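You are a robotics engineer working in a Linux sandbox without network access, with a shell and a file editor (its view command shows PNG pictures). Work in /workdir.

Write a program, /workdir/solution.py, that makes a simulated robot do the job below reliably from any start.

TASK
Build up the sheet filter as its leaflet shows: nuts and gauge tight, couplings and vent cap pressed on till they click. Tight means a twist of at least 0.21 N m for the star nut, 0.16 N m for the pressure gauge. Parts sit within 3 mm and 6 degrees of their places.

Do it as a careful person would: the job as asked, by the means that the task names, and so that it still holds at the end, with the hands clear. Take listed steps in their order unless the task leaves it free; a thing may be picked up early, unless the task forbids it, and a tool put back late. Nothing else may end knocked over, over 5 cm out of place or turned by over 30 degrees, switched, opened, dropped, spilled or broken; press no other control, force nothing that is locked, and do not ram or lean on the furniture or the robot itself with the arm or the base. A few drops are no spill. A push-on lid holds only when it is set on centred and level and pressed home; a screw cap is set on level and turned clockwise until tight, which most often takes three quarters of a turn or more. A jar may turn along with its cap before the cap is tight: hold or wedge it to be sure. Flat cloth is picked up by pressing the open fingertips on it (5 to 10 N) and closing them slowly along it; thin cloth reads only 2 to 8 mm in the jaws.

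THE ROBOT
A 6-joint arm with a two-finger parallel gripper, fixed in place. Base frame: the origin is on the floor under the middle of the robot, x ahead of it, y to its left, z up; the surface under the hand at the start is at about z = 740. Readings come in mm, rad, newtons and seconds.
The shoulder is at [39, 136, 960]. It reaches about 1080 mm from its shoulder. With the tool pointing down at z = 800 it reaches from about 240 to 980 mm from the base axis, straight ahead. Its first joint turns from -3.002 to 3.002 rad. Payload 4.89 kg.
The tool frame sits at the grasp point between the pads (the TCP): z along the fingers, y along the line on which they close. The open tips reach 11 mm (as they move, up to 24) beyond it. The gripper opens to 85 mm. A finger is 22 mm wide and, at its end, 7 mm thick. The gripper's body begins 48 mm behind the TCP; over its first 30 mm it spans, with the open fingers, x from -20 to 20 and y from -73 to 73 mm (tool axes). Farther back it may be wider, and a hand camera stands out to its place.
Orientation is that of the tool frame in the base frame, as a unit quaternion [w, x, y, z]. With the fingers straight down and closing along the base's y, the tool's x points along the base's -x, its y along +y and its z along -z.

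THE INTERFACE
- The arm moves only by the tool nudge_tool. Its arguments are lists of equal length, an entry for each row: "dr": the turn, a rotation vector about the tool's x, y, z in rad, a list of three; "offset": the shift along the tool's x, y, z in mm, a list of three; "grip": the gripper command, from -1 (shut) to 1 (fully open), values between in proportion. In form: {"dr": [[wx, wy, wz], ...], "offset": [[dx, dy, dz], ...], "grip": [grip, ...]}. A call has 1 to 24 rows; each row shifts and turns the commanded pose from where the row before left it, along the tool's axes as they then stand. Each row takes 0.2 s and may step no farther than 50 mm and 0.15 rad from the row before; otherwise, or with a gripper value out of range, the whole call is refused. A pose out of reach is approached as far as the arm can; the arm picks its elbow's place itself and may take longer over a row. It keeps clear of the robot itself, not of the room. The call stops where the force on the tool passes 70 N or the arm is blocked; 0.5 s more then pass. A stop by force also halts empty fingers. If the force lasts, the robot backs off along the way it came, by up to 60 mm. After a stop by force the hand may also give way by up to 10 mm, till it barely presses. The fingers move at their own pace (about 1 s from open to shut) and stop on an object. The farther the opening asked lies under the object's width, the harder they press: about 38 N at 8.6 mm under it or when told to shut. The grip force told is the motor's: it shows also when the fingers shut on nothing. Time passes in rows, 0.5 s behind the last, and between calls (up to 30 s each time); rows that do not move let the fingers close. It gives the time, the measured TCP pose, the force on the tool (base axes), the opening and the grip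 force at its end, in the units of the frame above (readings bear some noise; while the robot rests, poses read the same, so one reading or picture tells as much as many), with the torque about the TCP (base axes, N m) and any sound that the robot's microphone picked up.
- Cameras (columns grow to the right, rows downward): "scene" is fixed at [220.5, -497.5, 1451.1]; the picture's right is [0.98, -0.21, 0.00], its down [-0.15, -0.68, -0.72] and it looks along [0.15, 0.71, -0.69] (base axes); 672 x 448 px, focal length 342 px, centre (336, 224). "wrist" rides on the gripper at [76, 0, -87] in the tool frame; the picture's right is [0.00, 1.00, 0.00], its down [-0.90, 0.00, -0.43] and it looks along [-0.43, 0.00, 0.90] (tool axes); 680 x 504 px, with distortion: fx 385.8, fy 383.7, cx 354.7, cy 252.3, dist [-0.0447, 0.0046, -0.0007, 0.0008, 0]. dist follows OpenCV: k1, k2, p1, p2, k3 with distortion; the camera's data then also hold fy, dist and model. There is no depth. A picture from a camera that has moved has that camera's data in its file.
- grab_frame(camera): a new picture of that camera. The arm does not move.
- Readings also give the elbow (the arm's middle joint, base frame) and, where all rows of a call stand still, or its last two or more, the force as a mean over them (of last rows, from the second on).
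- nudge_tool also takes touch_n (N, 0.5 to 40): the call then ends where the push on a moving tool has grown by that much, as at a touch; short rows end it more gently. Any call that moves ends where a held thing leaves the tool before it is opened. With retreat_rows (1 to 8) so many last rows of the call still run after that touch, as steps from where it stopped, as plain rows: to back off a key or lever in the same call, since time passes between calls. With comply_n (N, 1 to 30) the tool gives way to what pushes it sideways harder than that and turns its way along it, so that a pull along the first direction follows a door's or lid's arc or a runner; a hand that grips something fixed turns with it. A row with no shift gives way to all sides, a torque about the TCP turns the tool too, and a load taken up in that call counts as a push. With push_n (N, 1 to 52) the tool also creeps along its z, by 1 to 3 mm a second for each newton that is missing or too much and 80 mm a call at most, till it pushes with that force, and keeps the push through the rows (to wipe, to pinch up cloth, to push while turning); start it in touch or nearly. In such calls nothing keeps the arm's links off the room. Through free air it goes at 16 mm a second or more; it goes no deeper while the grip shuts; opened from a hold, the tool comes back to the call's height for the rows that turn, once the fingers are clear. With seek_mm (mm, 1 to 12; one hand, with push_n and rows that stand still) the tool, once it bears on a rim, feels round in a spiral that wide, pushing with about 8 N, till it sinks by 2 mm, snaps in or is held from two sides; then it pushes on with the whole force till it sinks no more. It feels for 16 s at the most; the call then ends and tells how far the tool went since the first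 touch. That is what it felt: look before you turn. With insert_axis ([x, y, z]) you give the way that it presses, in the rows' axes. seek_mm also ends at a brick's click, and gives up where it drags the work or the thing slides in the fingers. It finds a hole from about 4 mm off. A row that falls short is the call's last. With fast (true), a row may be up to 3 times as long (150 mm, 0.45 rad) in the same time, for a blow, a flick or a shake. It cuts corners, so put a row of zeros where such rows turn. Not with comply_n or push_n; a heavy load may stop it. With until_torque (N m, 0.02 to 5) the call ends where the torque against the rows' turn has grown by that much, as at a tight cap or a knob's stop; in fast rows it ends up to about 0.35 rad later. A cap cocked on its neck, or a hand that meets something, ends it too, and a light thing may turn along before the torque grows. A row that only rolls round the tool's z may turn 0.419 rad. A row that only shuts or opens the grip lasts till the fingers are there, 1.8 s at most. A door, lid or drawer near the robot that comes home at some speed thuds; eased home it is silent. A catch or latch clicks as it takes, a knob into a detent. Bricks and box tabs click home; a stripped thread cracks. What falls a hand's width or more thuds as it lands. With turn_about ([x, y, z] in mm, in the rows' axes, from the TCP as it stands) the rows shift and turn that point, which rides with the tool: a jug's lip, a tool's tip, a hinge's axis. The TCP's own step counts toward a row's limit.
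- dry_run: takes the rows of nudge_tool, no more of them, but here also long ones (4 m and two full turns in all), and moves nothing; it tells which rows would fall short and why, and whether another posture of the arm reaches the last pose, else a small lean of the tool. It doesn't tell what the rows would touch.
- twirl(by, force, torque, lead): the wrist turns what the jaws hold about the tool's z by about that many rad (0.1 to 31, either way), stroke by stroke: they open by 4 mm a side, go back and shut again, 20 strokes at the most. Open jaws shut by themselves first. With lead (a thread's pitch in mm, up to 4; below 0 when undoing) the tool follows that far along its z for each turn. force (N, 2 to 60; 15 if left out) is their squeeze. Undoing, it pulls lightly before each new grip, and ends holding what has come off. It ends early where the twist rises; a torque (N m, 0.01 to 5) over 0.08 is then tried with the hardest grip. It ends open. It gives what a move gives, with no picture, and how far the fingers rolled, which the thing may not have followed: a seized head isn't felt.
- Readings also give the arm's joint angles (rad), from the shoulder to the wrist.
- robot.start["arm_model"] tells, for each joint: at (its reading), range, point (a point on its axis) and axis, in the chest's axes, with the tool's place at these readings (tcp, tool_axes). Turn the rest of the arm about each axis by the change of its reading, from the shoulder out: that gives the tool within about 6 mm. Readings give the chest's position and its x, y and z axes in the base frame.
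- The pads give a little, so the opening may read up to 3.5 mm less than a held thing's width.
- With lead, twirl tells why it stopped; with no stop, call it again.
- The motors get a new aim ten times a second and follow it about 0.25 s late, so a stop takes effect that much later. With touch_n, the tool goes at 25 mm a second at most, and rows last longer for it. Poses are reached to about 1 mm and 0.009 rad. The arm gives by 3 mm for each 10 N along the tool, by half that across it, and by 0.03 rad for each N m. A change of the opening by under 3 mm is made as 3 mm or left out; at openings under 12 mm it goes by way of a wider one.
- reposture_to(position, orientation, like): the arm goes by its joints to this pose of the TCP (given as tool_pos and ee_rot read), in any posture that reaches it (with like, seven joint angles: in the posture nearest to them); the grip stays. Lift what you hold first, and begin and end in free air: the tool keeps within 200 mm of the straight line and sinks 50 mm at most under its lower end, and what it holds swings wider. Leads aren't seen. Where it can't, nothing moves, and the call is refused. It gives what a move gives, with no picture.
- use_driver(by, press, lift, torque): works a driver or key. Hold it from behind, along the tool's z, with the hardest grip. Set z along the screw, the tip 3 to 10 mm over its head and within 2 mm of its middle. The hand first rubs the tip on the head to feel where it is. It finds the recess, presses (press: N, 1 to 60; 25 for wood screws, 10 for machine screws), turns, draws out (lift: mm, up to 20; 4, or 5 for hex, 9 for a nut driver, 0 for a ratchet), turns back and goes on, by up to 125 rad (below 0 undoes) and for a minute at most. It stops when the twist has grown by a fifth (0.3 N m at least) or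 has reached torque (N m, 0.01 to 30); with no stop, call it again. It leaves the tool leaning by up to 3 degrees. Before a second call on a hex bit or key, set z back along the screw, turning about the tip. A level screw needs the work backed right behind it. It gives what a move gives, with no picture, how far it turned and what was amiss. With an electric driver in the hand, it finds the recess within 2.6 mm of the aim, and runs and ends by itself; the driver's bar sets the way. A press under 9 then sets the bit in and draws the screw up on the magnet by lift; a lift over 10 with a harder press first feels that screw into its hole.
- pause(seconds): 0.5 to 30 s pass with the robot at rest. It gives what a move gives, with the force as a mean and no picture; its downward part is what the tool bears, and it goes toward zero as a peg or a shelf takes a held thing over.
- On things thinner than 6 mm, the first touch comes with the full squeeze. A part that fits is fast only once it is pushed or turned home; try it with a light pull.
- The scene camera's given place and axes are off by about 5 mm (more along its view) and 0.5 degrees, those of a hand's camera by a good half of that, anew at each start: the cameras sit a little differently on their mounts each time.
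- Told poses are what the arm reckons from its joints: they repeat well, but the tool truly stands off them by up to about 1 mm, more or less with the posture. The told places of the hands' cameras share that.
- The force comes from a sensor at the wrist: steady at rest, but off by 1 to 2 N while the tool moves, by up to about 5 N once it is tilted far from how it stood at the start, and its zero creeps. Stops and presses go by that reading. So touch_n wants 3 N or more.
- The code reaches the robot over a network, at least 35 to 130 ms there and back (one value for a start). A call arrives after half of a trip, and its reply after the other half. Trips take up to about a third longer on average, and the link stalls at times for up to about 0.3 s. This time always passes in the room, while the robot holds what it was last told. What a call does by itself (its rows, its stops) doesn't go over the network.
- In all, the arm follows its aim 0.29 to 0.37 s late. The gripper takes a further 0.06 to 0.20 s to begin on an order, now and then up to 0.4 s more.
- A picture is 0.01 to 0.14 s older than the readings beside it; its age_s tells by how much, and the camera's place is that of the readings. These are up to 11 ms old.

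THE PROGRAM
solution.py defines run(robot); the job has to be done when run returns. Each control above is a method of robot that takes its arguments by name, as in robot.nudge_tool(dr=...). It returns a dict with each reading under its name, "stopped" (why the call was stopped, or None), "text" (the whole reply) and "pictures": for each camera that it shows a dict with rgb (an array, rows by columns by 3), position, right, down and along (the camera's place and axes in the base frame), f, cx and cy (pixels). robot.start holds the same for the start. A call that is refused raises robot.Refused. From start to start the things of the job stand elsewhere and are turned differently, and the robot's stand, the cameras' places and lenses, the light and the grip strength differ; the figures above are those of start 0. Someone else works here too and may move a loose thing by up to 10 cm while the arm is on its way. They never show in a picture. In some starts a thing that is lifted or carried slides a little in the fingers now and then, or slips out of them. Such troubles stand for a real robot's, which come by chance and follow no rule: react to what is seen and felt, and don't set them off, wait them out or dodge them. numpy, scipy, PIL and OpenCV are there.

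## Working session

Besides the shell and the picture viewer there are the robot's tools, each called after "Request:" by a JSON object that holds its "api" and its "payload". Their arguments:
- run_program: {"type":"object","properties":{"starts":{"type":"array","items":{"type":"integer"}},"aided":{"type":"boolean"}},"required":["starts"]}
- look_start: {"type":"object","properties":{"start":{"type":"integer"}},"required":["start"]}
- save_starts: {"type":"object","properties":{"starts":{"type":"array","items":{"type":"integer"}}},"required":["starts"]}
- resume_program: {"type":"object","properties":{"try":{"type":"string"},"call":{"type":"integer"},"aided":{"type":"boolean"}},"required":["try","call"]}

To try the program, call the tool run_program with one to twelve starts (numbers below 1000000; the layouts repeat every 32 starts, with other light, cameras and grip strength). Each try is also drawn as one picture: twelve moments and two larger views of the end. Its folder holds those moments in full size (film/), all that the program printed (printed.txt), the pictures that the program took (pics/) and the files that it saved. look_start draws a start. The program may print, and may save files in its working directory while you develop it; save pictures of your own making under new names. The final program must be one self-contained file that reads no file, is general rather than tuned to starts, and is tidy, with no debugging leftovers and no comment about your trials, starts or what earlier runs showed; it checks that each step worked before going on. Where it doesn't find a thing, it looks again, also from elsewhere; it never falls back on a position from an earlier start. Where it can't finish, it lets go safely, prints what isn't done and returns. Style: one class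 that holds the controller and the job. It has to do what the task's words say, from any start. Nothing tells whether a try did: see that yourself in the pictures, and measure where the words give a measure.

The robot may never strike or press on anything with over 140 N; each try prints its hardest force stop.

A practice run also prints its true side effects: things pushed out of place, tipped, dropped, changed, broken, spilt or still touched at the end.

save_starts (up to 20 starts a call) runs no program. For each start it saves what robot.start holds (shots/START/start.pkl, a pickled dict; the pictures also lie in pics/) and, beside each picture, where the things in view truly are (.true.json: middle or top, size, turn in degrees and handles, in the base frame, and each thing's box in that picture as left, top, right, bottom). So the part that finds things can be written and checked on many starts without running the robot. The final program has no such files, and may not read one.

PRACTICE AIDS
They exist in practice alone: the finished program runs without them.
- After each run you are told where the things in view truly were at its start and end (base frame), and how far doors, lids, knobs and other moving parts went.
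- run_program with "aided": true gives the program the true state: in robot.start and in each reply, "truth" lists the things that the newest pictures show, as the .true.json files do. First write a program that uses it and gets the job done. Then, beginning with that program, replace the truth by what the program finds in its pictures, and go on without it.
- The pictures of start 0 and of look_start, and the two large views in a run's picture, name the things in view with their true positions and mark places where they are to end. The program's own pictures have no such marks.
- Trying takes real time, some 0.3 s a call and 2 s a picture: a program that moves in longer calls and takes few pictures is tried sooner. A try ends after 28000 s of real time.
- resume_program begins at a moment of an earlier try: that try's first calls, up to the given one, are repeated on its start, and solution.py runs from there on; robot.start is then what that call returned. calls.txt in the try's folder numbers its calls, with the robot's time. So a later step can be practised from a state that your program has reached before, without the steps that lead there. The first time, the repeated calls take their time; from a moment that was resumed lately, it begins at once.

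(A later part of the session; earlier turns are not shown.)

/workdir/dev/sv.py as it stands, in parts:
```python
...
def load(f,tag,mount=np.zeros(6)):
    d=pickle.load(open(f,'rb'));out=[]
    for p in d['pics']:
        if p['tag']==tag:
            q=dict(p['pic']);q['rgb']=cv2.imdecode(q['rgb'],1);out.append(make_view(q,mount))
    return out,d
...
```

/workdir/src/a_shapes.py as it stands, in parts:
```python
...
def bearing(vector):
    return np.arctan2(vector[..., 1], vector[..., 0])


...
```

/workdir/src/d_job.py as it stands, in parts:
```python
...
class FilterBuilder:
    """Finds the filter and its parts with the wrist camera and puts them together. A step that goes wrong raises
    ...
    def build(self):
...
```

```bash
cd /workdir && sed -n '421,$p' src/d_job.py
```

```text
        self.slide(self.aim + pull - UP, step=10)
        self.slide(self.aim + 25 * UP)
        self.forget(part)
        self.loose.append(part._replace(place=part.place + pull, score=np.inf))

    def fetch(self, kind):
        """Ends with a part of the kind held square, after bringing it nearer or standing it up if need be."""
        for _ in range(6):
            part = self.locate(kind)
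            plans = (self.plan(part, moves, part) for moves in range(3 if SHAPES[kind].profile else 2))
            grasp, rest = next(filter(None, plans), (None, None))
            if grasp is None:
                self.drag(part)
                continue
            self.take(part, grasp)
            if rest is None:
                return
            self.set_down(*rest)
        raise RuntimeError(f"the {kind} could not be stood up within reach")

    def measure_hold(self):
        """Looks at the held part and notes how it sits in the fingers."""
        shape, view, (place, axes) = SHAPES[self.held.kind], self.snap(), self.pose()
        spread = [2, 0.7, 3, 0, 0, 0.1, 0.15] if shape.profile else [5, 1, 4, 0.02, 0.1, 0.03, 0.3]
        square = axes @ np.diag([1, -1, -1])
        top = place + axes @ (self.held.place + shape.height * self.held.axes[:, 2])
        face = top_face(shape) - [0, 0, shape.height, 0, 0, 0]
        fit = max((fit_outline([view], face, top + shift * axes[:, 0], square, spread, (4, 2.5, 1.5, 1)) for shift in (0, -5, 5)),
                  key=lambda fit: fit.hits)
        if fit.hits < 0.55:
            raise RuntimeError(f"the {self.held.kind} does not sit square in the fingers")
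        self.held = in_hand(self.held._replace(place=fit.place - shape.height * fit.axes[:, 2], axes=fit.axes), place, axes)

    # ------------------------------------------------------------ fitting a part

    def foot_height(self):
        place, axes = self.pose()
        return (place + axes @ self.held.place)[2] - TABLE

    def put_on(self, step):
        """Leads the held part down over its post till it bears, and lets go of it there."""
        shape, goal, axes = SHAPES[step.kind], self.goal(step), self.mounting_axes(step)

        def tool_at(height):
            return goal.place + (height - step.seat) * UP - axes @ self.held.place

        self.travel(tool_at(step.post + 16), axes)
        self.measure_hold()
        if not shape.profile:
            axes = axes @ np.diag([1, -1, -1]) @ self.held.axes.T
        self.slide(tool_at(step.post + 7), axes, step=4)
        for aside in [(0, 0)] if shape.profile else [(0, 0), (1, 0), (-1, 0), (0, 1), (0, -1), (1, 1), (-1, -1), (1, -1), (-1, 1)]:
            aside = 0.9 * goal.axes[:, :2] @ aside
            if aside.any():
                self.follow([(self.aim + 2.5 * UP, axes), (tool_at(self.foot_height() + 2.5) + aside, axes)])
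            self.slide(tool_at(step.seat - 4) + aside, step=5, touch_n=6)
            if self.foot_height() < step.seat + 6:
                break
        if shape.profile:
            self.follow([(self.aim, axes)] * 3, push_n=9, seek_mm=4)
        if self.foot_height() > (step.seat + 6 if step.finish == "lay" else step.post - 2.5):
            raise RuntimeError(f"the {step.kind} did not go over its post")
        self.let_go()

    def feel_top(self, step):
        """Sets the shut fingertips on the part; tells how much too high its top stands."""
        top = self.goal(step).place + (SHAPES[step.kind].height + tip_reach(0)) * UP
        self.travel(top + 22 * UP, self.mounting_axes(step), 0)
        self.slide(top - 5 * UP, step=4, touch_n=4)
        return self.pose()[0][2] - top[2]

    def twirl_nut(self):
        for _ in range(5):
            self.state = self.robot.twirl(by=14, lead=THREAD_PITCH, torque=NUT_TWIST)
            self.aim, self.aim_axes = self.pose()
            if "rose to the torque" in self.state["text"]:
                return
        raise RuntimeError("the nut does not get tight")

    def screw_gauge(self, step):
        """Turns the gauge in short strokes, which keep the fingers clear of the stack, till the twist is reached."""
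        shape, middle = SHAPES[step.kind], self.mounting_axes(step)
        place = np.array([*self.goal(step).place[:2], self.aim[2] + 1.5])
        for _ in range(36):
            self.set_jaws(shape.width + 8)
            self.slide(place, turn(0.5 * UP) @ middle)
            unloaded = self.state["wrist_torque"][2]
            self.set_jaws(shape.width - shape.squeeze)
            angle, twist = 0.5, 0.0
            while angle > -0.45 and twist < GAUGE_TWIST:
                angle = max(angle - (0.34 if twist < 0.05 else 0.08), -0.5)
                self.slide(place, turn(angle * UP) @ middle)
                twist = self.state["wrist_torque"][2] - unloaded
            if twist >= GAUGE_TWIST:
                return
        raise RuntimeError("the gauge does not get tight")

    def make_fast(self, step):
        """Screws or presses the part home, and checks that it is."""
        shape, clicked = SHAPES[step.kind], "heard: snap" in self.state["text"]
        if step.finish == "twirl":
            self.twirl_nut()
        if step.finish == "screw":
            self.screw_gauge(step)
        self.release(shape.width)
        if step.finish == "lay":
            return
        proud = self.feel_top(step)
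        for _ in range(3 if step.finish == "press" and -4 < proud < 9 else 0):
            self.follow([(self.aim, self.aim_axes)] * 8, push_n=52)
            clicked |= "heard: snap" in self.state["text"]
            if clicked:
                break
        self.slide(self.aim + 45 * UP)
        if not (clicked if step.finish == "press" else abs(proud) < 2.5):
            raise RuntimeError(f"the {step.kind} is not home")

    def is_laid(self, step):
        """Whether a flat part or collar that got away has come to lie in its place."""
        shape, goal = SHAPES[step.kind], self.goal(step)
        views = self.look_at(middle_of(goal), 150, self.mounting_axes(step))
        face = top_face(shape)[:-20 if shape.profile else -64]
        fit = fit_outline(views, face, goal.place, goal.axes, [1, 1, 3, 0, 0, 0.01, 0.2], (2.5, 1.5, 1))
        return fit.hits > 0.7 and length(fit.place - goal.place) < 1.8

    def recover(self):
        """Frees the hand: what it holds is set down on the table."""
        if self.held:
            pitch = np.arctan2(-self.held.axes[0, 2], -self.held.axes[2, 2])
            grasp = Grasp(self.aim, self.aim_axes, self.opening, pitch, False)
            for tilt in (0, np.pi / 2, -np.pi / 2):
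                for rest in self.rests(self.held, grasp, tilt)[:1]:
                    return self.set_down(*rest)
            self.slide(np.array([*self.aim[:2], TABLE + 15]), step=5, touch_n=4)
            self.let_go()
        self.release(min(self.state["gripper_width"], 76))

    def do_step(self, step):
        for self.setbacks in range(TRIES):
            try:
                if self.setbacks:
                    near_goal = length((self.aim - self.goal(step).place)[:2]) < 40
                    self.recover()
                    if step.finish == "lay" and near_goal and self.is_laid(step):
                        break
                self.fetch(step.kind)
                self.put_on(step)
                self.make_fast(step)
                break
            except (RuntimeError, self.robot.Refused) as trouble:
                print(f"{step.kind}: {trouble}")
        else:
            raise RuntimeError(f"the {step.kind} could not be fitted")
        self.loose = [part for part in self.loose if part.kind != step.kind or part.score < np.inf]
        self.fitted.append(self.goal(step))

    def get_bearings(self):
        self.find_filter()
        views = self.survey()
        self.leaflet = find_leaflet(views, self.base)
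        self.calibrate(views)
        self.take_stock([remount(view, self.mount) for view in views], 40)

    def build(self):
        try:
            self.get_bearings()
            for step in STEPS:
                self.do_step(step)
            print("The filter is built up.")
        except (RuntimeError, self.robot.Refused) as trouble:
            print(f"Stopped: {trouble}. Not fitted: " + ", ".join(step.kind for step in STEPS[len(self.fitted):]))
        self.slide(self.aim + 100 * UP)


def run(robot):
    FilterBuilder(robot).build()
```

View /workdir/start0/pics/000_scene.png

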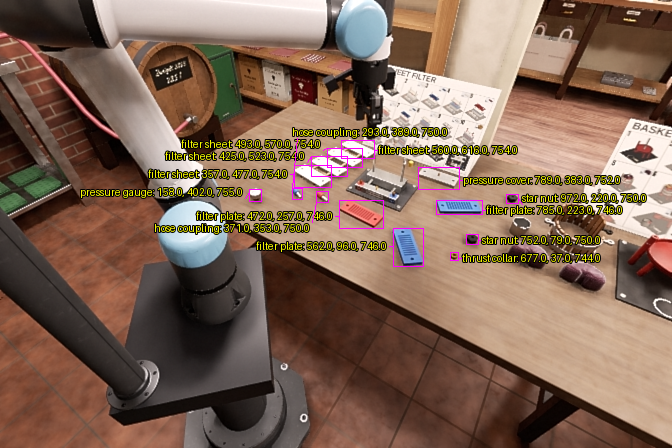

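```bash
cd /workdir && ls runs | tail -25; ls shots/0 shots/0/pics; python -c "
import json
d=json.load(open('shots/0/pics/000_scene.true.json'))
print(type(d))
for t in (d if isinstance(d,list) else d.get('things')):print(t)
" | cut -c1-260; cat dev/t.py; cat dev/mont.py
```

```text
008_start0
009_start0
010_start0
011_start0
012_start0
013_start0
014_start0
015_start0
016_start0
017_start0
018_start0
019_start1
020_start0
020_start11
020_start16
020_start19
020_start20
020_start21
020_start22
020_start26
020_start29
020_start3
020_start4
020_start7
021_start0
shots/0:
pics
start.pkl

shots/0/pics:
000_scene.json
000_scene.png
000_scene.true.json
000_wrist.json
000_wrist.png
000_wrist.true.json
<class 'dict'>
{'name': 'filter sheet', 'centre': [357.0, 477.0, 754.0], 'size': [130.0, 52.0, 4.0], 'yaw': -56.0, 'tilt': 0, 'foot_top_z': [752.0, 756.0], 'box': [294, 165, 331, 187]}
{'name': 'filter plate', 'centre': [562.0, 96.0, 746.0], 'size': [130.0, 52.0, 12.0], 'yaw': 84.0, 'tilt': 0, 'foot_top_z': [740.0, 752.0], 'box': [393, 228, 423, 266]}
{'name': 'filter sheet', 'centre': [425.0, 523.0, 754.0], 'size': [130.0, 52.0, 4.0], 'yaw': -56.0, 'tilt': 0, 'foot_top_z': [752.0, 756.0], 'box': [311, 156, 347, 176]}
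{'name': 'filter plate', 'centre': [472.0, 257.0, 746.0], 'size': [130.0, 52.0, 12.0], 'yaw': -50.0, 'tilt': 0, 'foot_top_z': [740.0, 752.0], 'box': [339, 200, 383, 228]}
{'name': 'filter sheet', 'centre': [493.0, 570.0, 754.0], 'size': [130.0, 52.0, 4.0], 'yaw': -56.0, 'tilt': 0, 'foot_top_z': [752.0, 756.0], 'box': [327, 148, 362, 167]}
{'name': 'filter plate', 'centre': [785.0, 223.0, 746.0], 'size': [130.0, 52.0, 12.0], 'yaw': -13.0, 'tilt': 0, 'foot_top_z': [740.0, 752.0], 'box': [436, 200, 482, 214]}
{'name': 'filter sheet', 'centre': [560.0, 616.0, 754.0], 'size': [130.0, 52.0, 4.0], 'yaw': -56.0, 'tilt': 0, 'foot_top_z': [752.0, 756.0], 'box': [341, 140, 374, 158]}
{'name': 'pressure cover', 'centre': [789.0, 383.0, 752.0], 'size': [130.0, 52.0, 25.0], 'yaw': 136.0, 'tilt': 0, 'foot_top_z': [740.0, 765.0], 'box': [418, 167, 459, 189]}
{'name': 'thrust collar', 'centre': [934.0, 322.0, 744.0], 'size': [19.0, 19.0, 9.0], 'yaw': -93.0, 'tilt': 0, 'foot_top_z': [740.0, 749.0]}
{'name': 'thrust collar', 'centre': [677.0, 37.0, 744.0], 'size': [19.0, 19.0, 9.0], 'yaw': 88.0, 'tilt': 0, 'foot_top_z': [740.0, 749.0], 'box': [450, 252, 458, 260]}
{'name': 'star nut', 'centre': [752.0, 79.0, 750.0], 'size': [32.0, 28.0, 20.0], 'yaw': 137.0, 'tilt': 0, 'foot_top_z': [740.0, 760.0], 'box': [466, 234, 478, 244]}
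{'name': 'star nut', 'centre': [972.0, 220.0, 750.0], 'size': [32.0, 28.0, 20.0], 'yaw': -116.0, 'tilt': 0, 'foot_top_z': [740.0, 760.0], 'box': [506, 194, 518, 203]}
{'name': 'pressure gauge', 'centre': [158.0, 402.0, 755.0], 'size': [36.0, 36.0, 30.0], 'yaw': -73.0, 'tilt': 0, 'foot_top_z': [740.0, 770.0], 'box': [249, 189, 261, 201]}
{'name': 'hose coupling', 'centre': [371.0, 353.0, 750.0], 'size': [21.0, 21.0, 44.0], 'yaw': -63.0, 'tilt': 90, 'foot_top_z': [740.0, 761.0], 'box': [316, 191, 328, 202]}
{'name': 'hose coupling', 'centre': [293.0, 389.0, 750.0], 'size': [21.0, 21.0, 44.0], 'yaw': -71.0, 'tilt': 90, 'foot_top_z': [740.0, 761.0], 'box': [292, 188, 302, 199]}
from dev.sv import *
C=pickle.load(open('dev/cal2.pkl','rb'))
class R:
    start=dict(ee_rot=[0,0,1,0],tool_pos=[445,194,1079]);Refused=KeyError
for f in FILES[int(sys.argv[1]):int(sys.argv[2])]:
    V,d=load(f,'survey',C[f][2]);b=FilterBuilder(R());b.base=Part('base',C[f][0],C[f][1],1);t=time.time()
    b.take_stock(V,40)
    print(f[5:16],round(time.time()-t),len(b.loose),' '.join('%s:%.2f/%.0f'%(p.kind[:6],p.score,length(err(p,d['truth'])[0])) for p in b.loose))
import pickle,cv2,numpy as np,sys
def mont(ims,cols):
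    h=max(i.shape[0] for i in ims);w=max(i.shape[1] for i in ims)
    rows=(len(ims)+cols-1)//cols
    M=np.zeros((rows*h,cols*w,3),np.uint8)
    for k,i in enumerate(ims):
        M[k//cols*h:k//cols*h+i.shape[0],k%cols*w:k%cols*w+i.shape[1]]=i
    return M
if __name__=='__main__':
  for cam in('scene','wrist'):
    for g in range(4):
        ims=[]
        for s in range(g*6,g*6+6):
            d=pickle.load(open(f'shots/{s}/start.pkl','rb'))
            im=d['pictures'][cam]['rgb'][...,::-1].copy()
            cv2.putText(im,str(s),(5,25),0,1,(0,255,0),2)
            ims.append(im)
        cv2.imwrite(f'dev/m_{cam}{g}.png',mont(ims,3))
```

```bash
cd /workdir && cat > dev/wrap.py <<'EOF'


# ======== development wrapper
import time, pickle, traceback
np.set_printoptions(precision=1, suppress=True, linewidth=200)
class Spy:
    def __init__(s, robot):
        s.r, s.start, s.Refused, s.n, s.last, s.pics = robot, robot.start, robot.Refused, 0, robot.start, 0
    def __getattr__(s, name):
        def call(**k):
            s.n += 1
            o = getattr(s.r, name)(**k)
            if name == 'grab_frame':
                s.pics += 1
                return o
            s.last = o
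            opts = {a: b for a, b in k.items() if a not in ('dr', 'offset', 'grip')}
            if opts or o['stopped'] or 'heard' in o['text']:
                extra = [l for l in o['text'].split('\n') if 'heard' in l or 'seek' in l or 'felt' in l or 'twist' in l or 'rolled' in l]
                print(f"      #{s.n} {name} {opts} p={np.array(o['tool_pos'])} F={np.array(o['contact_force'])} w={o['gripper_width']} gf={o['gripper_force']} {(o['stopped'] or '')[:70]} {' '.join(extra)[:260]}")
            return o
        return call
def brief(x):
    if isinstance(x, Part): return f"<{x.kind} {x.place} z{(x.axes[:,2]*100).round().astype(int)} yaw{np.degrees(bearing(x.axes[:,0])):.0f} s{x.score:.2f}>"
    if isinstance(x, Grasp): return f"<G {x.place} z{(x.axes[:,2]*100).round().astype(int)} o{x.opening:.0f} p{np.degrees(x.pitch):.0f} sq{int(x.square)}>"
    if isinstance(x, Step): return x.kind
    if isinstance(x, View): return 'V'
    if isinstance(x, (list, tuple)): return '[' + ' '.join(map(brief, x[:4])) + ('..%d' % len(x) if len(x) > 4 else '') + ']'
    if isinstance(x, np.ndarray): return str(x) if x.size < 4 else 'M'
    if isinstance(x, float): return '%.2f' % x
    return str(x)
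def traced(name, after=None, args=True):
    f = getattr(FilterBuilder, name)
    def g(self, *a, **k):
        t = time.process_time(); n0 = self.robot.n; p0 = self.robot.pics
        try:
            r = f(self, *a, **k)
        except Exception as e:
            print(f"  {name}({' '.join(map(brief, a)) if args else ''}) #{n0}-{self.robot.n} RAISED {e}")
            raise
        print(f"  {name}({' '.join(map(brief, a)) if args else ''}) #{n0}-{self.robot.n} pic{p0}-{self.robot.pics} t={self.state['clock']:.0f} cpu={time.process_time()-t:.1f} -> {brief(r) if r is not None else ''} {after(self) if after else ''}")
        return r
    setattr(FilterBuilder, name, g)
TRACED = dict(find_filter=lambda s: brief(s.base), calibrate=lambda s: brief(s.base) + ' mount ' + str(s.mount * [1, 1, 1, 1e3, 1e3, 1e3]),
              take_stock=lambda s: brief(s.leaflet) + '\n    ' + '\n    '.join(map(brief, s.loose)), inspect=None, take=lambda s: 'w=%.1f' % s.state['gripper_width'],
              set_down=None, drag=None, measure_hold=lambda s: brief(s.held), put_on=None, feel_top=None, screw_gauge=None, make_fast=None,
              is_laid=None, recover=None, do_step=None)
for _n, _a in TRACED.items():
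    if hasattr(FilterBuilder, _n): traced(_n, _a, _n not in ('calibrate', 'take_stock'))
def run(robot):
    b = FilterBuilder(Spy(robot))
    try:
        b.build()
    except Exception:
        traceback.print_exc(); print(traceback.format_exc())
    pickle.dump(dict(base=tuple(b.base) if b.base else None, mount=b.mount, leaflet=tuple(b.leaflet) if b.leaflet else None), open('cal.pkl', 'wb'))
    print('END clock', b.state['clock'], 'calls', b.robot.n, 'pics', b.robot.pics, 'cpu', round(time.process_time()))
EOF
cat > mk.sh <<'EOF'
# mk.sh        -> development build with tracing;  mk.sh final -> clean build
if [ "$1" = final ]; then cat src/[a-z]_*.py > solution.py; else cat src/[a-z]_*.py dev/wrap.py > solution.py; fi
python -c "import ast;ast.parse(open('solution.py').read())" && wc solution.py
EOF
sh mk.sh
```

```text
 1215  8290 65727 solution.py
```

Request:
{"api": "run_program", "payload": {"starts": [0]}}

```text
start 0: the program ran to its end; ended at 2410 s after 1185 calls; force stops 2, the hardest at 70 N; side effects: none; picture: runs/022_start0/film.png
truly, at the start (base frame, mm): filter sheet middle [357.0, 477.0, 754.0], turned -56.0 degrees; filter plate middle [562.0, 96.0, 746.0], turned 84.0 degrees; filter sheet middle [425.0, 523.0, 754.0], turned -56.0 degrees; filter plate middle [472.0, 257.0, 746.0], turned -50.0 degrees; filter sheet middle [493.0, 570.0, 754.0], turned -56.0 degrees; filter plate middle [785.0, 223.0, 746.0], turned -13.0 degrees; filter sheet middle [560.0, 616.0, 754.0], turned -56.0 degrees; pressure cover middle [789.0, 383.0, 752.0], turned 136.0 degrees; thrust collar middle [934.0, 322.0, 744.0], turned -93.0 degrees; thrust collar middle [677.0, 37.0, 744.0], turned 88.0 degrees; star nut middle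 [752.0, 79.0, 750.0], turned 137.0 degrees; star nut middle [972.0, 220.0, 750.0], turned -116.0 degrees; pressure gauge middle [158.0, 402.0, 755.0], turned -73.0 degrees; hose coupling middle [371.0, 353.0, 750.0], turned -63.0 degrees; hose coupling middle [293.0, 389.0, 750.0], turned -71.0 degrees
truly, at the end (base frame, mm): filter sheet middle [573.0, 510.0, 747.0], turned -172.0 degrees; filter plate middle [562.0, 96.0, 746.0], turned 84.0 degrees; filter sheet middle [598.0, 386.0, 796.0], turned 135.0 degrees; filter plate middle [598.0, 386.0, 804.0], turned -45.0 degrees; filter sheet middle [598.0, 386.0, 780.0], turned 135.0 degrees; filter plate middle [597.0, 386.0, 788.0], turned 135.0 degrees; filter sheet middle [597.0, 385.0, 812.0], turned -45.0 degrees; pressure cover middle [740.0, 435.0, 752.0], turned 137.0 degrees; thrust collar middle [934.0, 322.0, 744.0], turned -93.0 degrees; thrust collar middle [677.0, 37.0, 744.0], turned 88.0 degrees; star nut middle [752.0, 79.0, 750.0], turned 137.0 degrees; star nut middle [972.0, 220.0, 750.0], turned -116.0 degrees; pressure gauge middle [158.0, 402.0, 755.0], turned -73.0 degrees; hose coupling middle [371.0, 353.0, 750.0], turned -63.0 degrees; hose coupling middle [293.0, 389.0, 750.0], turned -71.0 degrees; must cup middle [905.0, 85.0, 761.0], turned -45.0 degrees
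9] yaw8 s1.00>
    <cover [740.5 434.8 740. ] z[  0   0 100] yaw-43 s0.99>
    <collar [677.2  36.6 740. ] z[  0   0 100] yaw30 s0.76>
    <collar [934.4 322.1 740. ] z[  0   0 100] yaw30 s0.70>
    <nut [752.9  79.2 740. ] z[  0   0 100] yaw50 s0.65>
    <nut [972.4 219.4 740. ] z[  0   0 100] yaw30 s0.63>
    <gauge [158.8 402.6 740. ] z[  0   0 100] yaw30 s0.80>
    <vent cap [700.2 500.4 740. ] z[  0   0 100] yaw30 s0.65>
    <blue coupling [285.9 410.1 750.3] z[ 34 -94   0] yaw20 s0.54>
    <red coupling [360.7 372.4 750.3] z[ 50 -87   0] yaw30 s0.52>
blue plate: no blue plate is to be seen
  recover() #1126-1128 pic391-391 t=2264 cpu=0.0 ->  
  take_stock() #1155-1155 pic404-404 t=2306 cpu=43.7 ->  <leaflet [740.8 514.4 740. ] z[  0   0 100] yaw-45 s0.74>
    <sheet [573.8 510.3 744.2] z[-2 16 99] yaw8 s1.00>
    <cover [740.3 434.8 740. ] z[  0   0 100] yaw137 s0.98>
    <collar [677.2  37.4 740. ] z[  0   0 100] yaw30 s0.80>
    <collar [933.8 321.9 740. ] z[  0   0 100] yaw30 s0.69>
    <nut [972.6 219.3 740. ] z[  0   0 100] yaw30 s0.65>
    <nut [753.2  78.6 740. ] z[  0   0 100] yaw50 s0.63>
    <gauge [158.8 402.6 740. ] z[  0   0 100] yaw30 s0.71>
    <vent cap [700.2 499.6 740. ] z[  0   0 100] yaw30 s0.67>
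    <blue coupling [285.9 410.1 750.3] z[ 34 -94   0] yaw20 s0.55>
    <red coupling [360.7 373.2 750.3] z[ 50 -87   0] yaw30 s0.54>
blue plate: no blue plate is to be seen
  recover() #1155-1157 pic404-404 t=2338 cpu=0.0 ->  
  take_stock() #1184-1184 pic417-417 t=2379 cpu=39.6 ->  <leaflet [740.8 514.4 740. ] z[  0   0 100] yaw-45 s0.74>
    <sheet [574.  510.1 744.2] z[-2 16 99] yaw8 s0.99>
    <cover [740.5 434.9 740. ] z[  0   0 100] yaw-43 s1.00>
    <collar [677.4  36.4 740. ] z[  0   0 100] yaw30 s0.74>
    <collar [934.4 322.1 740. ] z[  0   0 100] yaw30 s0.68>
    <nut [752.9  79.2 740. ] z[  0   0 100] yaw50 s0.64>
    <nut [972.4 219.4 740. ] z[  0   0 100] yaw30 s0.63>
    <gauge [158.8 402.6 740. ] z[  0   0 100] yaw30 s0.77>
    <vent cap [700.2 500.4 740. ] z[  0   0 100] yaw30 s0.66>
    <blue coupling [285.9 410.1 750.3] z[ 34 -94   0] yaw20 s0.53>
    <red coupling [360.7 372.4 750.3] z[ 50 -87   0] yaw30 s0.53>
blue plate: no blue plate is to be seen
  do_step(blue plate) #780-1184 RAISED the blue plate could not be fitted
Stopped: the blue plate could not be fitted. Not fitted: blue plate, sheet, cover, collar, collar, nut, nut, gauge, vent cap, blue coupling, red coupling
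END clock 2410.0 calls 1185 pics 417 cpu 960
```

```bash
cd /workdir; grep -v '^    <' runs/022_start0/printed.txt | head -150 | cut -c1-250
```

```text
  find_filter() #0-1 pic0-0 t=1 cpu=0.1 ->  <base [594.8 385.3 740. ] z[  0   0 100] yaw-45 s0.82>
  calibrate() #27-38 pic13-18 t=62 cpu=0.9 ->  <base [598.  385.7 740. ] z[  0   0 100] yaw-45 s0.93> mount [-1.8  1.1  4.7 -0.8  3.3  1.6]
  take_stock() #38-38 pic18-18 t=62 cpu=32.2 ->  <leaflet [740.8 514.4 740. ] z[  0   0 100] yaw-45 s0.78>
  inspect(<sheet [493.3 570.1 750.7] z[  0   0 100] yaw-55 s0.98> 120 M) #38-42 pic18-20 t=99 cpu=2.0 -> <sheet [493.  570.2 751.6] z[  0   0 100] yaw-56 s0.98> 
      #45 nudge_tool {'touch_n': 6} p=[493.1 570.3 771.4] F=[0.6 0.1 0.5] w=65.2 gf=0.1  
  take(<sheet [493.  570.2 751.6] z[  0   0 100] yaw-56 s0.98> <G [493.  570.2 771.2] z[   0    0 -100] o65 p0 sq1>) #42-46 pic20-20 t=107 cpu=0.1 ->  w=52.0
  measure_hold() #48-49 pic20-21 t=114 cpu=0.1 ->  <sheet [-0.2 -0.  19.7] z[   0    1 -100] yaw-0 s0.98>
      #51 nudge_tool {'touch_n': 6} p=[598.  385.9 798.5] F=[ 0.1 -0.4  1. ] w=52.0 gf=17.6 stopped in row 21: the force on the tool changed by as much as was ask 
  put_on(sheet) #46-51 pic20-21 t=120 cpu=0.3 ->  
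  make_fast(sheet) #51-53 pic21-21 t=122 cpu=0.0 ->  
  do_step(sheet) #38-53 pic18-21 t=122 cpu=2.6 ->  
  inspect(<blue plate [786.1 222.8 740. ] z[  0   0 100] yaw-13 s1.00> 120 M) #53-58 pic21-23 t=129 cpu=1.2 -> <blue plate [786.  222.7 740. ] z[  0   0 100] yaw-13 s1.00> 
      #61 nudge_tool {'touch_n': 6} p=[786.2 222.6 763.6] F=[0.4 0.3 0.3] w=65.2 gf=0.1  
  take(<blue plate [786.  222.7 740. ] z[  0   0 100] yaw-13 s1.00> <G [786.  222.7 763.6] z[   0    0 -100] o65 p0 sq1>) #58-62 pic23-23 t=137 cpu=0.1 ->  w=52.0
      #63 nudge_tool {} p=[737.  402.5 784.6] F=[ 0.8  0.6 -0.4] w=52.0 gf=0.1 stopped in row 14: the force on the tool passed its limit at 70 N (the 
  put_on(blue plate) #62-63 RAISED the blue plate slipped out of the fingers
blue plate: the blue plate slipped out of the fingers
  recover() #63-65 pic23-23 t=142 cpu=0.0 ->  
  inspect(<blue plate [737.2 402.6 740. ] z[ -1   0 100] yaw-33 sinf> 120 M) #65-70 pic23-25 t=148 cpu=1.5 -> <blue plate [715.3 373.7 740. ] z[  0   0 100] yaw-44 sinf> 
      #73 nudge_tool {'touch_n': 6} p=[747.8 343.1 769.9] F=[ 0.3  0.  -0.5] w=64.8 gf=0.0 stopped in row 5: the force on the tool changed by as much as was aske 
  take(<blue plate [715.3 373.7 740. ] z[  0   0 100] yaw-44 sinf> <G [746.3 343.8 763.4] z[-13  12 -98] o65 p10 sq0>) #70-74 RAISED the fingers met something on their way to the blue plate
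blue plate: the fingers met something on their way to the blue plate
  recover() #74-76 pic25-25 t=158 cpu=0.0 ->  
  inspect(<blue plate [715.3 373.7 740. ] z[  0   0 100] yaw-44 sinf> 120 M) #76-81 pic25-27 t=163 cpu=1.2 -> <blue plate [715.3 373.5 740. ] z[  0   0 100] yaw-44 sinf> 
      #84 nudge_tool {'touch_n': 6} p=[746.9 343.5 765.2] F=[-0.7  0.1  4.1] w=65.2 gf=0.7  
  take(<blue plate [715.3 373.5 740. ] z[  0   0 100] yaw-44 sinf> <G [746.3 343.7 763.4] z[-13  12 -98] o65 p10 sq0>) #81-85 pic27-27 t=171 cpu=0.0 ->  w=52.4
  set_down([825.4 248.5 763.4] M) #85-86 RAISED the arm did not get where it was sent: out of reach
blue plate: the arm did not get where it was sent: out of reach
      #88 nudge_tool {'touch_n': 3.5} p=[843.9 229.6 796.2] F=[ 0.6 -1.1  2.8] w=52.4 gf=31.6  
  set_down([843.8 230.1 803.2] M) #86-91 pic27-27 t=180 cpu=0.1 ->  
  recover() #86-91 pic27-27 t=180 cpu=0.2 ->  
  inspect(<blue plate [820.7 252.7 755.6] z[-22  23  95] yaw-45 sinf> 120 M) #91-96 pic27-29 t=186 cpu=1.1 -> <blue plate [819.1 254.6 740. ] z[  0   0 100] yaw136 sinf> 
      #100 nudge_tool {'touch_n': 6} p=[819.5 254.4 763.9] F=[0.7 0.  0.4] w=65.2 gf=0.1  
  take(<blue plate [819.1 254.6 740. ] z[  0   0 100] yaw136 sinf> <G [819.1 254.6 763.6] z[   0    0 -100] o65 p0 sq1>) #96-101 pic29-29 t=199 cpu=0.1 ->  w=52.0
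  measure_hold() #103-104 pic29-30 t=207 cpu=0.1 ->  <blue plate [-1.3  0.5 24.5] z[   0    0 -100] yaw-0 sinf>
      #106 nudge_tool {'touch_n': 6} p=[596.3 386.3 806.1] F=[ 0.5 -0.5  0.2] w=52.0 gf=36.7 stopped in row 20: the force on the tool changed by as much as was ask 
  put_on(blue plate) #101-106 pic29-30 t=213 cpu=0.3 ->  
  make_fast(blue plate) #106-108 pic30-30 t=215 cpu=0.0 ->  
  do_step(blue plate) #53-108 pic21-30 t=215 cpu=8.5 ->  
  inspect(<sheet [425.6 523.9 750.7] z[  0   0 100] yaw-56 s0.96> 120 M) #108-113 pic30-32 t=224 cpu=1.9 -> <sheet [425.1 523.9 751.3] z[  0   0 100] yaw124 s0.96> 
      #116 nudge_tool {'touch_n': 6} p=[424.9 523.5 771.4] F=[ 1.2 -0.3  0.5] w=64.8 gf=0.0  
  take(<sheet [425.1 523.9 751.3] z[  0   0 100] yaw124 s0.96> <G [425.1 523.9 770.8] z[   0    0 -100] o65 p0 sq1>) #113-117 pic32-32 t=232 cpu=0.1 ->  w=52.0
  measure_hold() #119-120 pic32-33 t=239 cpu=0.1 ->  <sheet [-0.1  0.4 19.5] z[   0    0 -100] yaw-0 s0.96>
      #122 nudge_tool {'touch_n': 6} p=[597.6 385.9 813.8] F=[1.3 0.  1.1] w=52.0 gf=16.8 stopped in row 18: the force on the tool changed by as much as was ask 
  put_on(sheet) #117-122 pic32-33 t=245 cpu=0.2 ->  
  make_fast(sheet) #122-124 pic33-33 t=247 cpu=0.0 ->  
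  do_step(sheet) #108-124 pic30-33 t=247 cpu=2.4 ->  
  inspect(<red plate [472.7 257.  740. ] z[  0   0 100] yaw130 s1.00> 120 M) #124-129 pic33-35 t=254 cpu=1.2 -> <red plate [473.  256.9 740. ] z[  0   0 100] yaw130 s1.00> 
      #132 nudge_tool {'touch_n': 6} p=[472.9 256.8 764.1] F=[ 0.7 -0.2  0.4] w=65.2 gf=0.0  
  take(<red plate [473.  256.9 740. ] z[  0   0 100] yaw130 s1.00> <G [473.  256.9 763.6] z[   0    0 -100] o65 p0 sq1>) #129-133 pic35-35 t=262 cpu=0.1 ->  w=52.0
  measure_hold() #134-135 pic35-36 t=265 cpu=0.1 ->  <red plate [ 0.   0.4 24.7] z[   0    0 -100] yaw-0 s1.00>
      #137 nudge_tool {'touch_n': 6} p=[598.5 385.7 822.1] F=[0.9 0.  0.5] w=52.0 gf=36.7 stopped in row 17: the force on the tool changed by as much as was ask 
  put_on(red plate) #133-137 pic35-36 t=271 cpu=0.2 ->  
  make_fast(red plate) #137-139 pic36-36 t=273 cpu=0.0 ->  
  do_step(red plate) #124-139 pic33-36 t=273 cpu=1.7 ->  
  inspect(<sheet [357.8 477.7 750.7] z[  0   0 100] yaw-56 s0.94> 120 M) #139-144 pic36-38 t=282 cpu=1.4 -> <sheet [357.7 477.7 751.9] z[  0   0 100] yaw124 s0.94> 
      #147 nudge_tool {'touch_n': 6} p=[358.1 477.9 772.2] F=[ 0.8 -0.1  0. ] w=64.8 gf=0.1  
  take(<sheet [357.7 477.7 751.9] z[  0   0 100] yaw124 s0.94> <G [357.7 477.7 771.5] z[   0    0 -100] o65 p0 sq1>) #144-148 pic38-38 t=290 cpu=0.1 ->  w=52.0
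      #150 nudge_tool {} p=[567.5 485.  897.9] F=[ 0.9 -0.4 -0.4] w=47.2 gf=0.1 stopped in row 8: the held thing left the tool; the commanded pose is  heard: thud
  put_on(sheet) #148-150 RAISED the sheet slipped out of the fingers
sheet: the sheet slipped out of the fingers
  recover() #150-152 pic38-38 t=299 cpu=0.0 ->  
  inspect(<sheet [567.6 485.1 740. ] z[  0   0 100] yaw-3 sinf> 120 M) #152-156 pic38-40 t=304 cpu=1.6 -> <sheet [561.9 500.4 746.9] z[-2 25 97] yaw-174 sinf> 
      #159 nudge_tool {'touch_n': 7} p=[609.5 506.8 773. ] F=[1.1 0.  1.4] w=0.0 gf=28.4 stopped in row 9: the force on the tool changed by as much as was aske 
  drag(<sheet [561.9 500.4 746.9] z[-2 25 97] yaw-174 sinf>) #156-161 pic40-40 t=320 cpu=1.3 ->  
  inspect(<sheet [619.8 515.9 746.9] z[-2 25 97] yaw-174 sinf> 120 M) #161-166 pic40-42 t=327 cpu=1.6 ->  
  inspect(<sheet [619.8 515.9 746.9] z[-2 25 97] yaw-174 sinf> 250 M) #166-170 pic42-44 t=332 cpu=2.1 -> <sheet [561.4 500.8 746.3] z[-2 23 97] yaw-174 sinf> 
  inspect(<sheet [561.4 500.8 746.3] z[-2 23 97] yaw-174 sinf> 120 M) #170-174 pic44-46 t=338 cpu=1.6 -> <sheet [561.7 500.9 746.9] z[-2 25 97] yaw6 sinf> 
      #177 nudge_tool {'touch_n': 7} p=[609.9 506.7 772.9] F=[ 0.2 -1.   5.8] w=0.0 gf=27.5  
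  drag(<sheet [561.7 500.9 746.9] z[-2 25 97] yaw6 sinf>) #174-179 pic46-46 t=351 cpu=1.2 ->  
  inspect(<sheet [619.6 516.4 746.9] z[-2 25 97] yaw6 sinf> 120 M) #179-184 pic46-48 t=356 cpu=1.6 ->  
  inspect(<sheet [619.6 516.4 746.9] z[-2 25 97] yaw6 sinf> 250 M) #184-188 pic48-50 t=362 cpu=2.5 -> <sheet [562.  501.5 746.1] z[-2 23 97] yaw6 sinf> 
  inspect(<sheet [562.  501.5 746.1] z[-2 23 97] yaw6 sinf> 120 M) #188-192 pic50-52 t=368 cpu=1.6 -> <sheet [562.2 501.4 746.6] z[-3 25 97] yaw6 sinf> 
      #195 nudge_tool {'touch_n': 7} p=[610.7 507.6 772.8] F=[ 0.  -0.9  5.6] w=0.0 gf=30.0  
  drag(<sheet [562.2 501.4 746.6] z[-3 25 97] yaw6 sinf>) #192-197 pic52-52 t=381 cpu=1.2 ->  
  inspect(<sheet [620.2 517.  746.6] z[-3 25 97] yaw6 sinf> 120 M) #197-202 pic52-54 t=387 cpu=1.5 ->  
  inspect(<sheet [620.2 517.  746.6] z[-3 25 97] yaw6 sinf> 250 M) #202-206 pic54-56 t=393 cpu=2.6 -> <sheet [562.1 502.2 746.1] z[-2 22 98] yaw-174 sinf> 
  inspect(<sheet [562.1 502.2 746.1] z[-2 22 98] yaw-174 sinf> 120 M) #206-210 pic56-58 t=400 cpu=1.7 -> <sheet [562.4 502.3 746.7] z[-2 24 97] yaw6 sinf> 
      #213 nudge_tool {'touch_n': 7} p=[610.4 508.6 772.9] F=[ 0.3 -0.7  6. ] w=0.0 gf=30.7  
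  drag(<sheet [562.4 502.3 746.7] z[-2 24 97] yaw6 sinf>) #210-215 pic58-58 t=413 cpu=1.3 ->  
  inspect(<sheet [622.4 502.3 746.7] z[-2 24 97] yaw6 sinf> 120 M) #215-220 pic58-60 t=419 cpu=1.7 ->  
  inspect(<sheet [622.4 502.3 746.7] z[-2 24 97] yaw6 sinf> 250 M) #220-224 pic60-62 t=425 cpu=2.4 -> <sheet [562.8 502.7 745.6] z[-2 21 98] yaw6 sinf> 
  inspect(<sheet [562.8 502.7 745.6] z[-2 21 98] yaw6 sinf> 120 M) #224-228 pic62-64 t=432 cpu=1.7 -> <sheet [562.8 502.6 746.4] z[-3 24 97] yaw6 sinf> 
      #231 nudge_tool {'touch_n': 7} p=[610.2 509.3 773. ] F=[ 0.1 -0.9  6.6] w=0.0 gf=31.2  
  drag(<sheet [562.8 502.6 746.4] z[-3 24 97] yaw6 sinf>) #228-233 pic64-64 t=444 cpu=1.3 ->  
  inspect(<sheet [620.7 518.2 746.4] z[-3 24 97] yaw6 sinf> 120 M) #233-238 pic64-66 t=451 cpu=1.5 ->  
  inspect(<sheet [620.7 518.2 746.4] z[-3 24 97] yaw6 sinf> 250 M) #238-242 pic66-68 t=456 cpu=2.5 -> <sheet [563.1 503.5 746.1] z[-1 21 98] yaw-174 sinf> 
  inspect(<sheet [563.1 503.5 746.1] z[-1 21 98] yaw-174 sinf> 120 M) #242-246 pic68-70 t=463 cpu=1.4 -> <sheet [563.2 503.5 746.5] z[-3 24 97] yaw-174 sinf> 
      #249 nudge_tool {'touch_n': 7} p=[610.7 509.9 772.6] F=[ 0.1 -0.7  6.2] w=0.0 gf=30.2  
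  drag(<sheet [563.2 503.5 746.5] z[-3 24 97] yaw-174 sinf>) #246-251 pic70-70 t=474 cpu=1.3 ->  
sheet: the sheet could not be stood up within reach
  recover() #251-253 pic70-70 t=476 cpu=0.0 ->  
  inspect(<sheet [623.2 503.5 746.5] z[-3 24 97] yaw-174 sinf> 120 M) #253-258 pic70-72 t=482 cpu=1.6 ->  
  inspect(<sheet [623.2 503.5 746.5] z[-3 24 97] yaw-174 sinf> 250 M) #258-262 pic72-74 t=488 cpu=2.4 -> <sheet [563.5 504.3 746.1] z[-1 21 98] yaw-174 sinf> 
  inspect(<sheet [563.5 504.3 746.1] z[-1 21 98] yaw-174 sinf> 120 M) #262-266 pic74-76 t=495 cpu=1.5 -> <sheet [563.8 504.3 746.2] z[-2 23 97] yaw-174 sinf> 
      #269 nudge_tool {'touch_n': 7} p=[612.  510.4 771.3] F=[ 1.6 -0.1  4.2] w=0.0 gf=30.3  
  drag(<sheet [563.8 504.3 746.2] z[-2 23 97] yaw-174 sinf>) #266-271 pic76-76 t=506 cpu=1.3 ->  
  inspect(<sheet [623.8 504.3 746.2] z[-2 23 97] yaw-174 sinf> 120 M) #271-276 pic76-78 t=513 cpu=1.5 ->  
  inspect(<sheet [623.8 504.3 746.2] z[-2 23 97] yaw-174 sinf> 250 M) #276-280 pic78-80 t=519 cpu=2.2 -> <sheet [563.5 505.4 744.6] z[-1 17 99] yaw5 sinf> 
  inspect(<sheet [563.5 505.4 744.6] z[-1 17 99] yaw5 sinf> 120 M) #280-284 pic80-82 t=525 cpu=1.5 -> <sheet [563.5 505.4 745.1] z[-2 19 98] yaw-175 sinf> 
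      #287 nudge_tool {'touch_n': 7} p=[611.9 511.2 771.4] F=[ 1.1 -1.1  5. ] w=0.0 gf=27.9  
  drag(<sheet [563.5 505.4 745.1] z[-2 19 98] yaw-175 sinf>) #284-289 pic82-82 t=536 cpu=1.2 ->  
  inspect(<sheet [623.5 505.4 745.1] z[-2 19 98] yaw-175 sinf> 120 M) #289-294 pic82-84 t=542 cpu=1.5 ->  
  inspect(<sheet [623.5 505.4 745.1] z[-2 19 98] yaw-175 sinf> 250 M) #294-298 pic84-86 t=548 cpu=2.3 -> <sheet [564.5 505.8 744.6] z[-1 17 99] yaw6 sinf> 
  inspect(<sheet [564.5 505.8 744.6] z[-1 17 99] yaw6 sinf> 120 M) #298-302 pic86-88 t=554 cpu=1.4 -> <sheet [564.5 505.8 745. ] z[-2 19 98] yaw-174 sinf> 
      #305 nudge_tool {'touch_n': 7} p=[612.6 510.9 771.3] F=[-0.1 -0.9  6.3] w=0.0 gf=28.0  
  drag(<sheet [564.5 505.8 745. ] z[-2 19 98] yaw-174 sinf>) #302-307 pic88-88 t=566 cpu=1.2 ->  
  inspect(<sheet [624.5 505.8 745. ] z[-2 19 98] yaw-174 sinf> 120 M) #307-312 pic88-90 t=572 cpu=1.5 ->  
  inspect(<sheet [624.5 505.8 745. ] z[-2 19 98] yaw-174 sinf> 250 M) #312-316 pic90-92 t=578 cpu=2.8 -> <sheet [564.4 506.1 744.8] z[-1 17 99] yaw6 sinf> 
  inspect(<sheet [564.4 506.1 744.8] z[-1 17 99] yaw6 sinf> 120 M) #316-320 pic92-94 t=585 cpu=1.5 -> <sheet [564.5 506.2 745.1] z[-2 19 98] yaw-174 sinf> 
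      #323 nudge_tool {'touch_n': 7} p=[612.9 511.8 771.3] F=[ 0.6 -0.7  4.5] w=0.0 gf=30.4  
  drag(<sheet [564.5 506.2 745.1] z[-2 19 98] yaw-174 sinf>) #320-325 pic94-94 t=597 cpu=1.2 ->  
  inspect(<sheet [624.5 506.2 745.1] z[-2 19 98] yaw-174 sinf> 120 M) #325-330 pic94-96 t=603 cpu=1.6 ->  
  inspect(<sheet [624.5 506.2 745.1] z[-2 19 98] yaw-174 sinf> 250 M) #330-334 pic96-98 t=609 cpu=2.1 -> <sheet [565.1 506.4 744.8] z[-1 17 99] yaw6 sinf> 
  inspect(<sheet [565.1 506.4 744.8] z[-1 17 99] yaw6 sinf> 120 M) #334-338 pic98-100 t=615 cpu=1.5 -> <sheet [565.2 506.3 745. ] z[-2 19 98] yaw6 sinf> 
      #341 nudge_tool {'touch_n': 7} p=[613.2 512.9 771.3] F=[ 0.8 -0.3  4.5] w=0.0 gf=27.5  
  drag(<sheet [565.2 506.3 745. ] z[-2 19 98] yaw6 sinf>) #338-343 pic100-100 t=627 cpu=1.2 ->  
  inspect(<sheet [625.2 506.3 745. ] z[-2 19 98] yaw6 sinf> 120 M) #343-348 pic100-102 t=634 cpu=1.6 ->  
  inspect(<sheet [625.2 506.3 745. ] z[-2 19 98] yaw6 sinf> 250 M) #348-352 pic102-104 t=640 cpu=2.4 -> <sheet [565.2 506.5 744.6] z[-2 17 99] yaw6 sinf> 
  inspect(<sheet [565.2 506.5 744.6] z[-2 17 99] yaw6 sinf> 120 M) #352-356 pic104-106 t=646 cpu=1.6 -> <sheet [565.1 506.3 745. ] z[-2 18 98] yaw-174 sinf> 
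      #359 nudge_tool {'touch_n': 7} p=[613.3 512.9 771.2] F=[ 0.7 -0.3  5. ] w=0.0 gf=30.7  
  drag(<sheet [565.1 506.3 745. ] z[-2 18 98] yaw-174 sinf>) #356-361 pic106-106 t=659 cpu=1.3 ->  
sheet: the sheet could not be stood up within reach
  recover() #361-363 pic106-106 t=661 cpu=0.0 ->  
  inspect(<sheet [625.1 506.3 745. ] z[-2 18 98] yaw-174 sinf> 120 M) #363-368 pic106-108 t=667 cpu=1.6 ->  
  inspect(<sheet [625.1 506.3 745. ] z[-2 18 98] yaw-174 sinf> 250 M) #368-372 pic108-110 t=673 cpu=2.1 -> <sheet [565.8 506.8 744.7] z[-1 17 99] yaw6 sinf> 
  inspect(<sheet [565.8 506.8 744.7] z[-1 17 99] yaw6 sinf> 120 M) #372-376 pic110-112 t=679 cpu=1.7 -> <sheet [565.9 506.7 745. ] z[-2 19 98] yaw-174 sinf> 
      #379 nudge_tool {'touch_n': 7} p=[613.4 513.5 771.2] F=[ 0.  -0.9  4.7] w=0.0 gf=28.4  
  drag(<sheet [565.9 506.7 745. ] z[-2 19 98] yaw-174 sinf>) #376-381 pic112-112 t=692 cpu=1.3 ->  
  inspect(<sheet [625.9 506.7 745. ] z[-2 19 98] yaw-174 sinf> 120 M) #381-386 pic112-114 t=698 cpu=1.7 ->  
  inspect(<sheet [625.9 506.7 745. ] z[-2 19 98] yaw-174 sinf> 250 M) #386-390 pic114-116 t=704 cpu=2.3 -> <sheet [565.9 507.2 744.5] z[-2 17 99] yaw7 sinf> 
  inspect(<sheet [565.9 507.2 744.5] z[-2 17 99] yaw7 sinf> 120 M) #390-394 pic116-118 t=711 cpu=1.5 -> <sheet [565.9 506.9 744.9] z[-2 18 98] yaw-173 sinf> 
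      #397 nudge_tool {'touch_n': 7} p=[614.  513.4 771.2] F=[ 0.  -0.6  5.3] w=0.0 gf=29.8  
  drag(<sheet [565.9 506.9 744.9] z[-2 18 98] yaw-173 sinf>) #394-399 pic118-118 t=723 cpu=1.3 ->  
  inspect(<sheet [625.9 506.9 744.9] z[-2 18 98] yaw-173 sinf> 120 M) #399-404 pic118-120 t=730 cpu=1.6 ->  
  inspect(<sheet [625.9 506.9 744.9] z[-2 18 98] yaw-173 sinf> 250 M) #404-408 pic120-122 t=736 cpu=2.5 -> <sheet [566.  507.4 744.5] z[-1 16 99] yaw7 sinf> 
  inspect(<sheet [566.  507.4 744.5] z[-1 16 99] yaw7 sinf> 120 M) #408-412 pic122-124 t=742 cpu=1.6 -> <sheet [566.3 507.2 744.9] z[-2 18 98] yaw-173 sinf> 
      #415 nudge_tool {'touch_n': 7} p=[614.6 513.9 771.1] F=[0.2 0.  5.6] w=0.0 gf=27.5  
  drag(<sheet [566.3 507.2 744.9] z[-2 18 98] yaw-173 sinf>) #412-417 pic124-124 t=754 cpu=1.3 ->  
  inspect(<sheet [626.3 507.2 744.9] z[-2 18 98] yaw-173 sinf> 120 M) #417-422 pic124-126 t=761 cpu=1.6 ->  
  inspect(<sheet [626.3 507.2 744.9] z[-2 18 98] yaw-173 sinf> 250 M) #422-426 pic126-128 t=766 cpu=2.3 -> <sheet [566.6 507.7 744.7] z[-1 16 99] yaw7 sinf> 
  inspect(<sheet [566.6 507.7 744.7] z[-1 16 99] yaw7 sinf> 120 M) #426-430 pic128-130 t=773 cpu=1.6 -> <sheet [567.  507.6 744.8] z[-2 18 98] yaw-173 sinf> 
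      #433 nudge_tool {'touch_n': 7} p=[614.9 514.7 770.9] F=[-0.1 -0.4  6.1] w=0.0 gf=29.4  
  drag(<sheet [567.  507.6 744.8] z[-2 18 98] yaw-173 sinf>) #430-435 pic130-130 t=785 cpu=1.2 ->  
  inspect(<sheet [627.  507.6 744.8] z[-2 18 98] yaw-173 sinf> 120 M) #435-440 pic130-132 t=792 cpu=1.5 ->  
  inspect(<sheet [627.  507.6 744.8] z[-2 18 98] yaw-173 sinf> 250 M) #440-444 pic132-134 t=797 cpu=2.3 -> <sheet [567.5 507.9 744.7] z[-1 16 99] yaw7 sinf> 
  inspect(<sheet [567.5 507.9 744.7] z[-1 16 99] yaw7 sinf> 120 M) #444-448 pic134-136 t=804 cpu=1.4 -> <sheet [567.6 507.6 744.9] z[-2 18 98] yaw-172 sinf> 
      #451 nudge_tool {'touch_n': 7} p=[615.7 515.2 771.1] F=[ 0.  -0.4  5.8] w=0.0 gf=31.1  
  drag(<sheet [567.6 507.6 744.9] z[-2 18 98] yaw-172 sinf>) #448-453 pic136-136 t=816 cpu=1.2 ->  
  inspect(<sheet [627.6 507.6 744.9] z[-2 18 98] yaw-172 sinf> 120 M) #453-458 pic136-138 t=822 cpu=1.4 ->  
```

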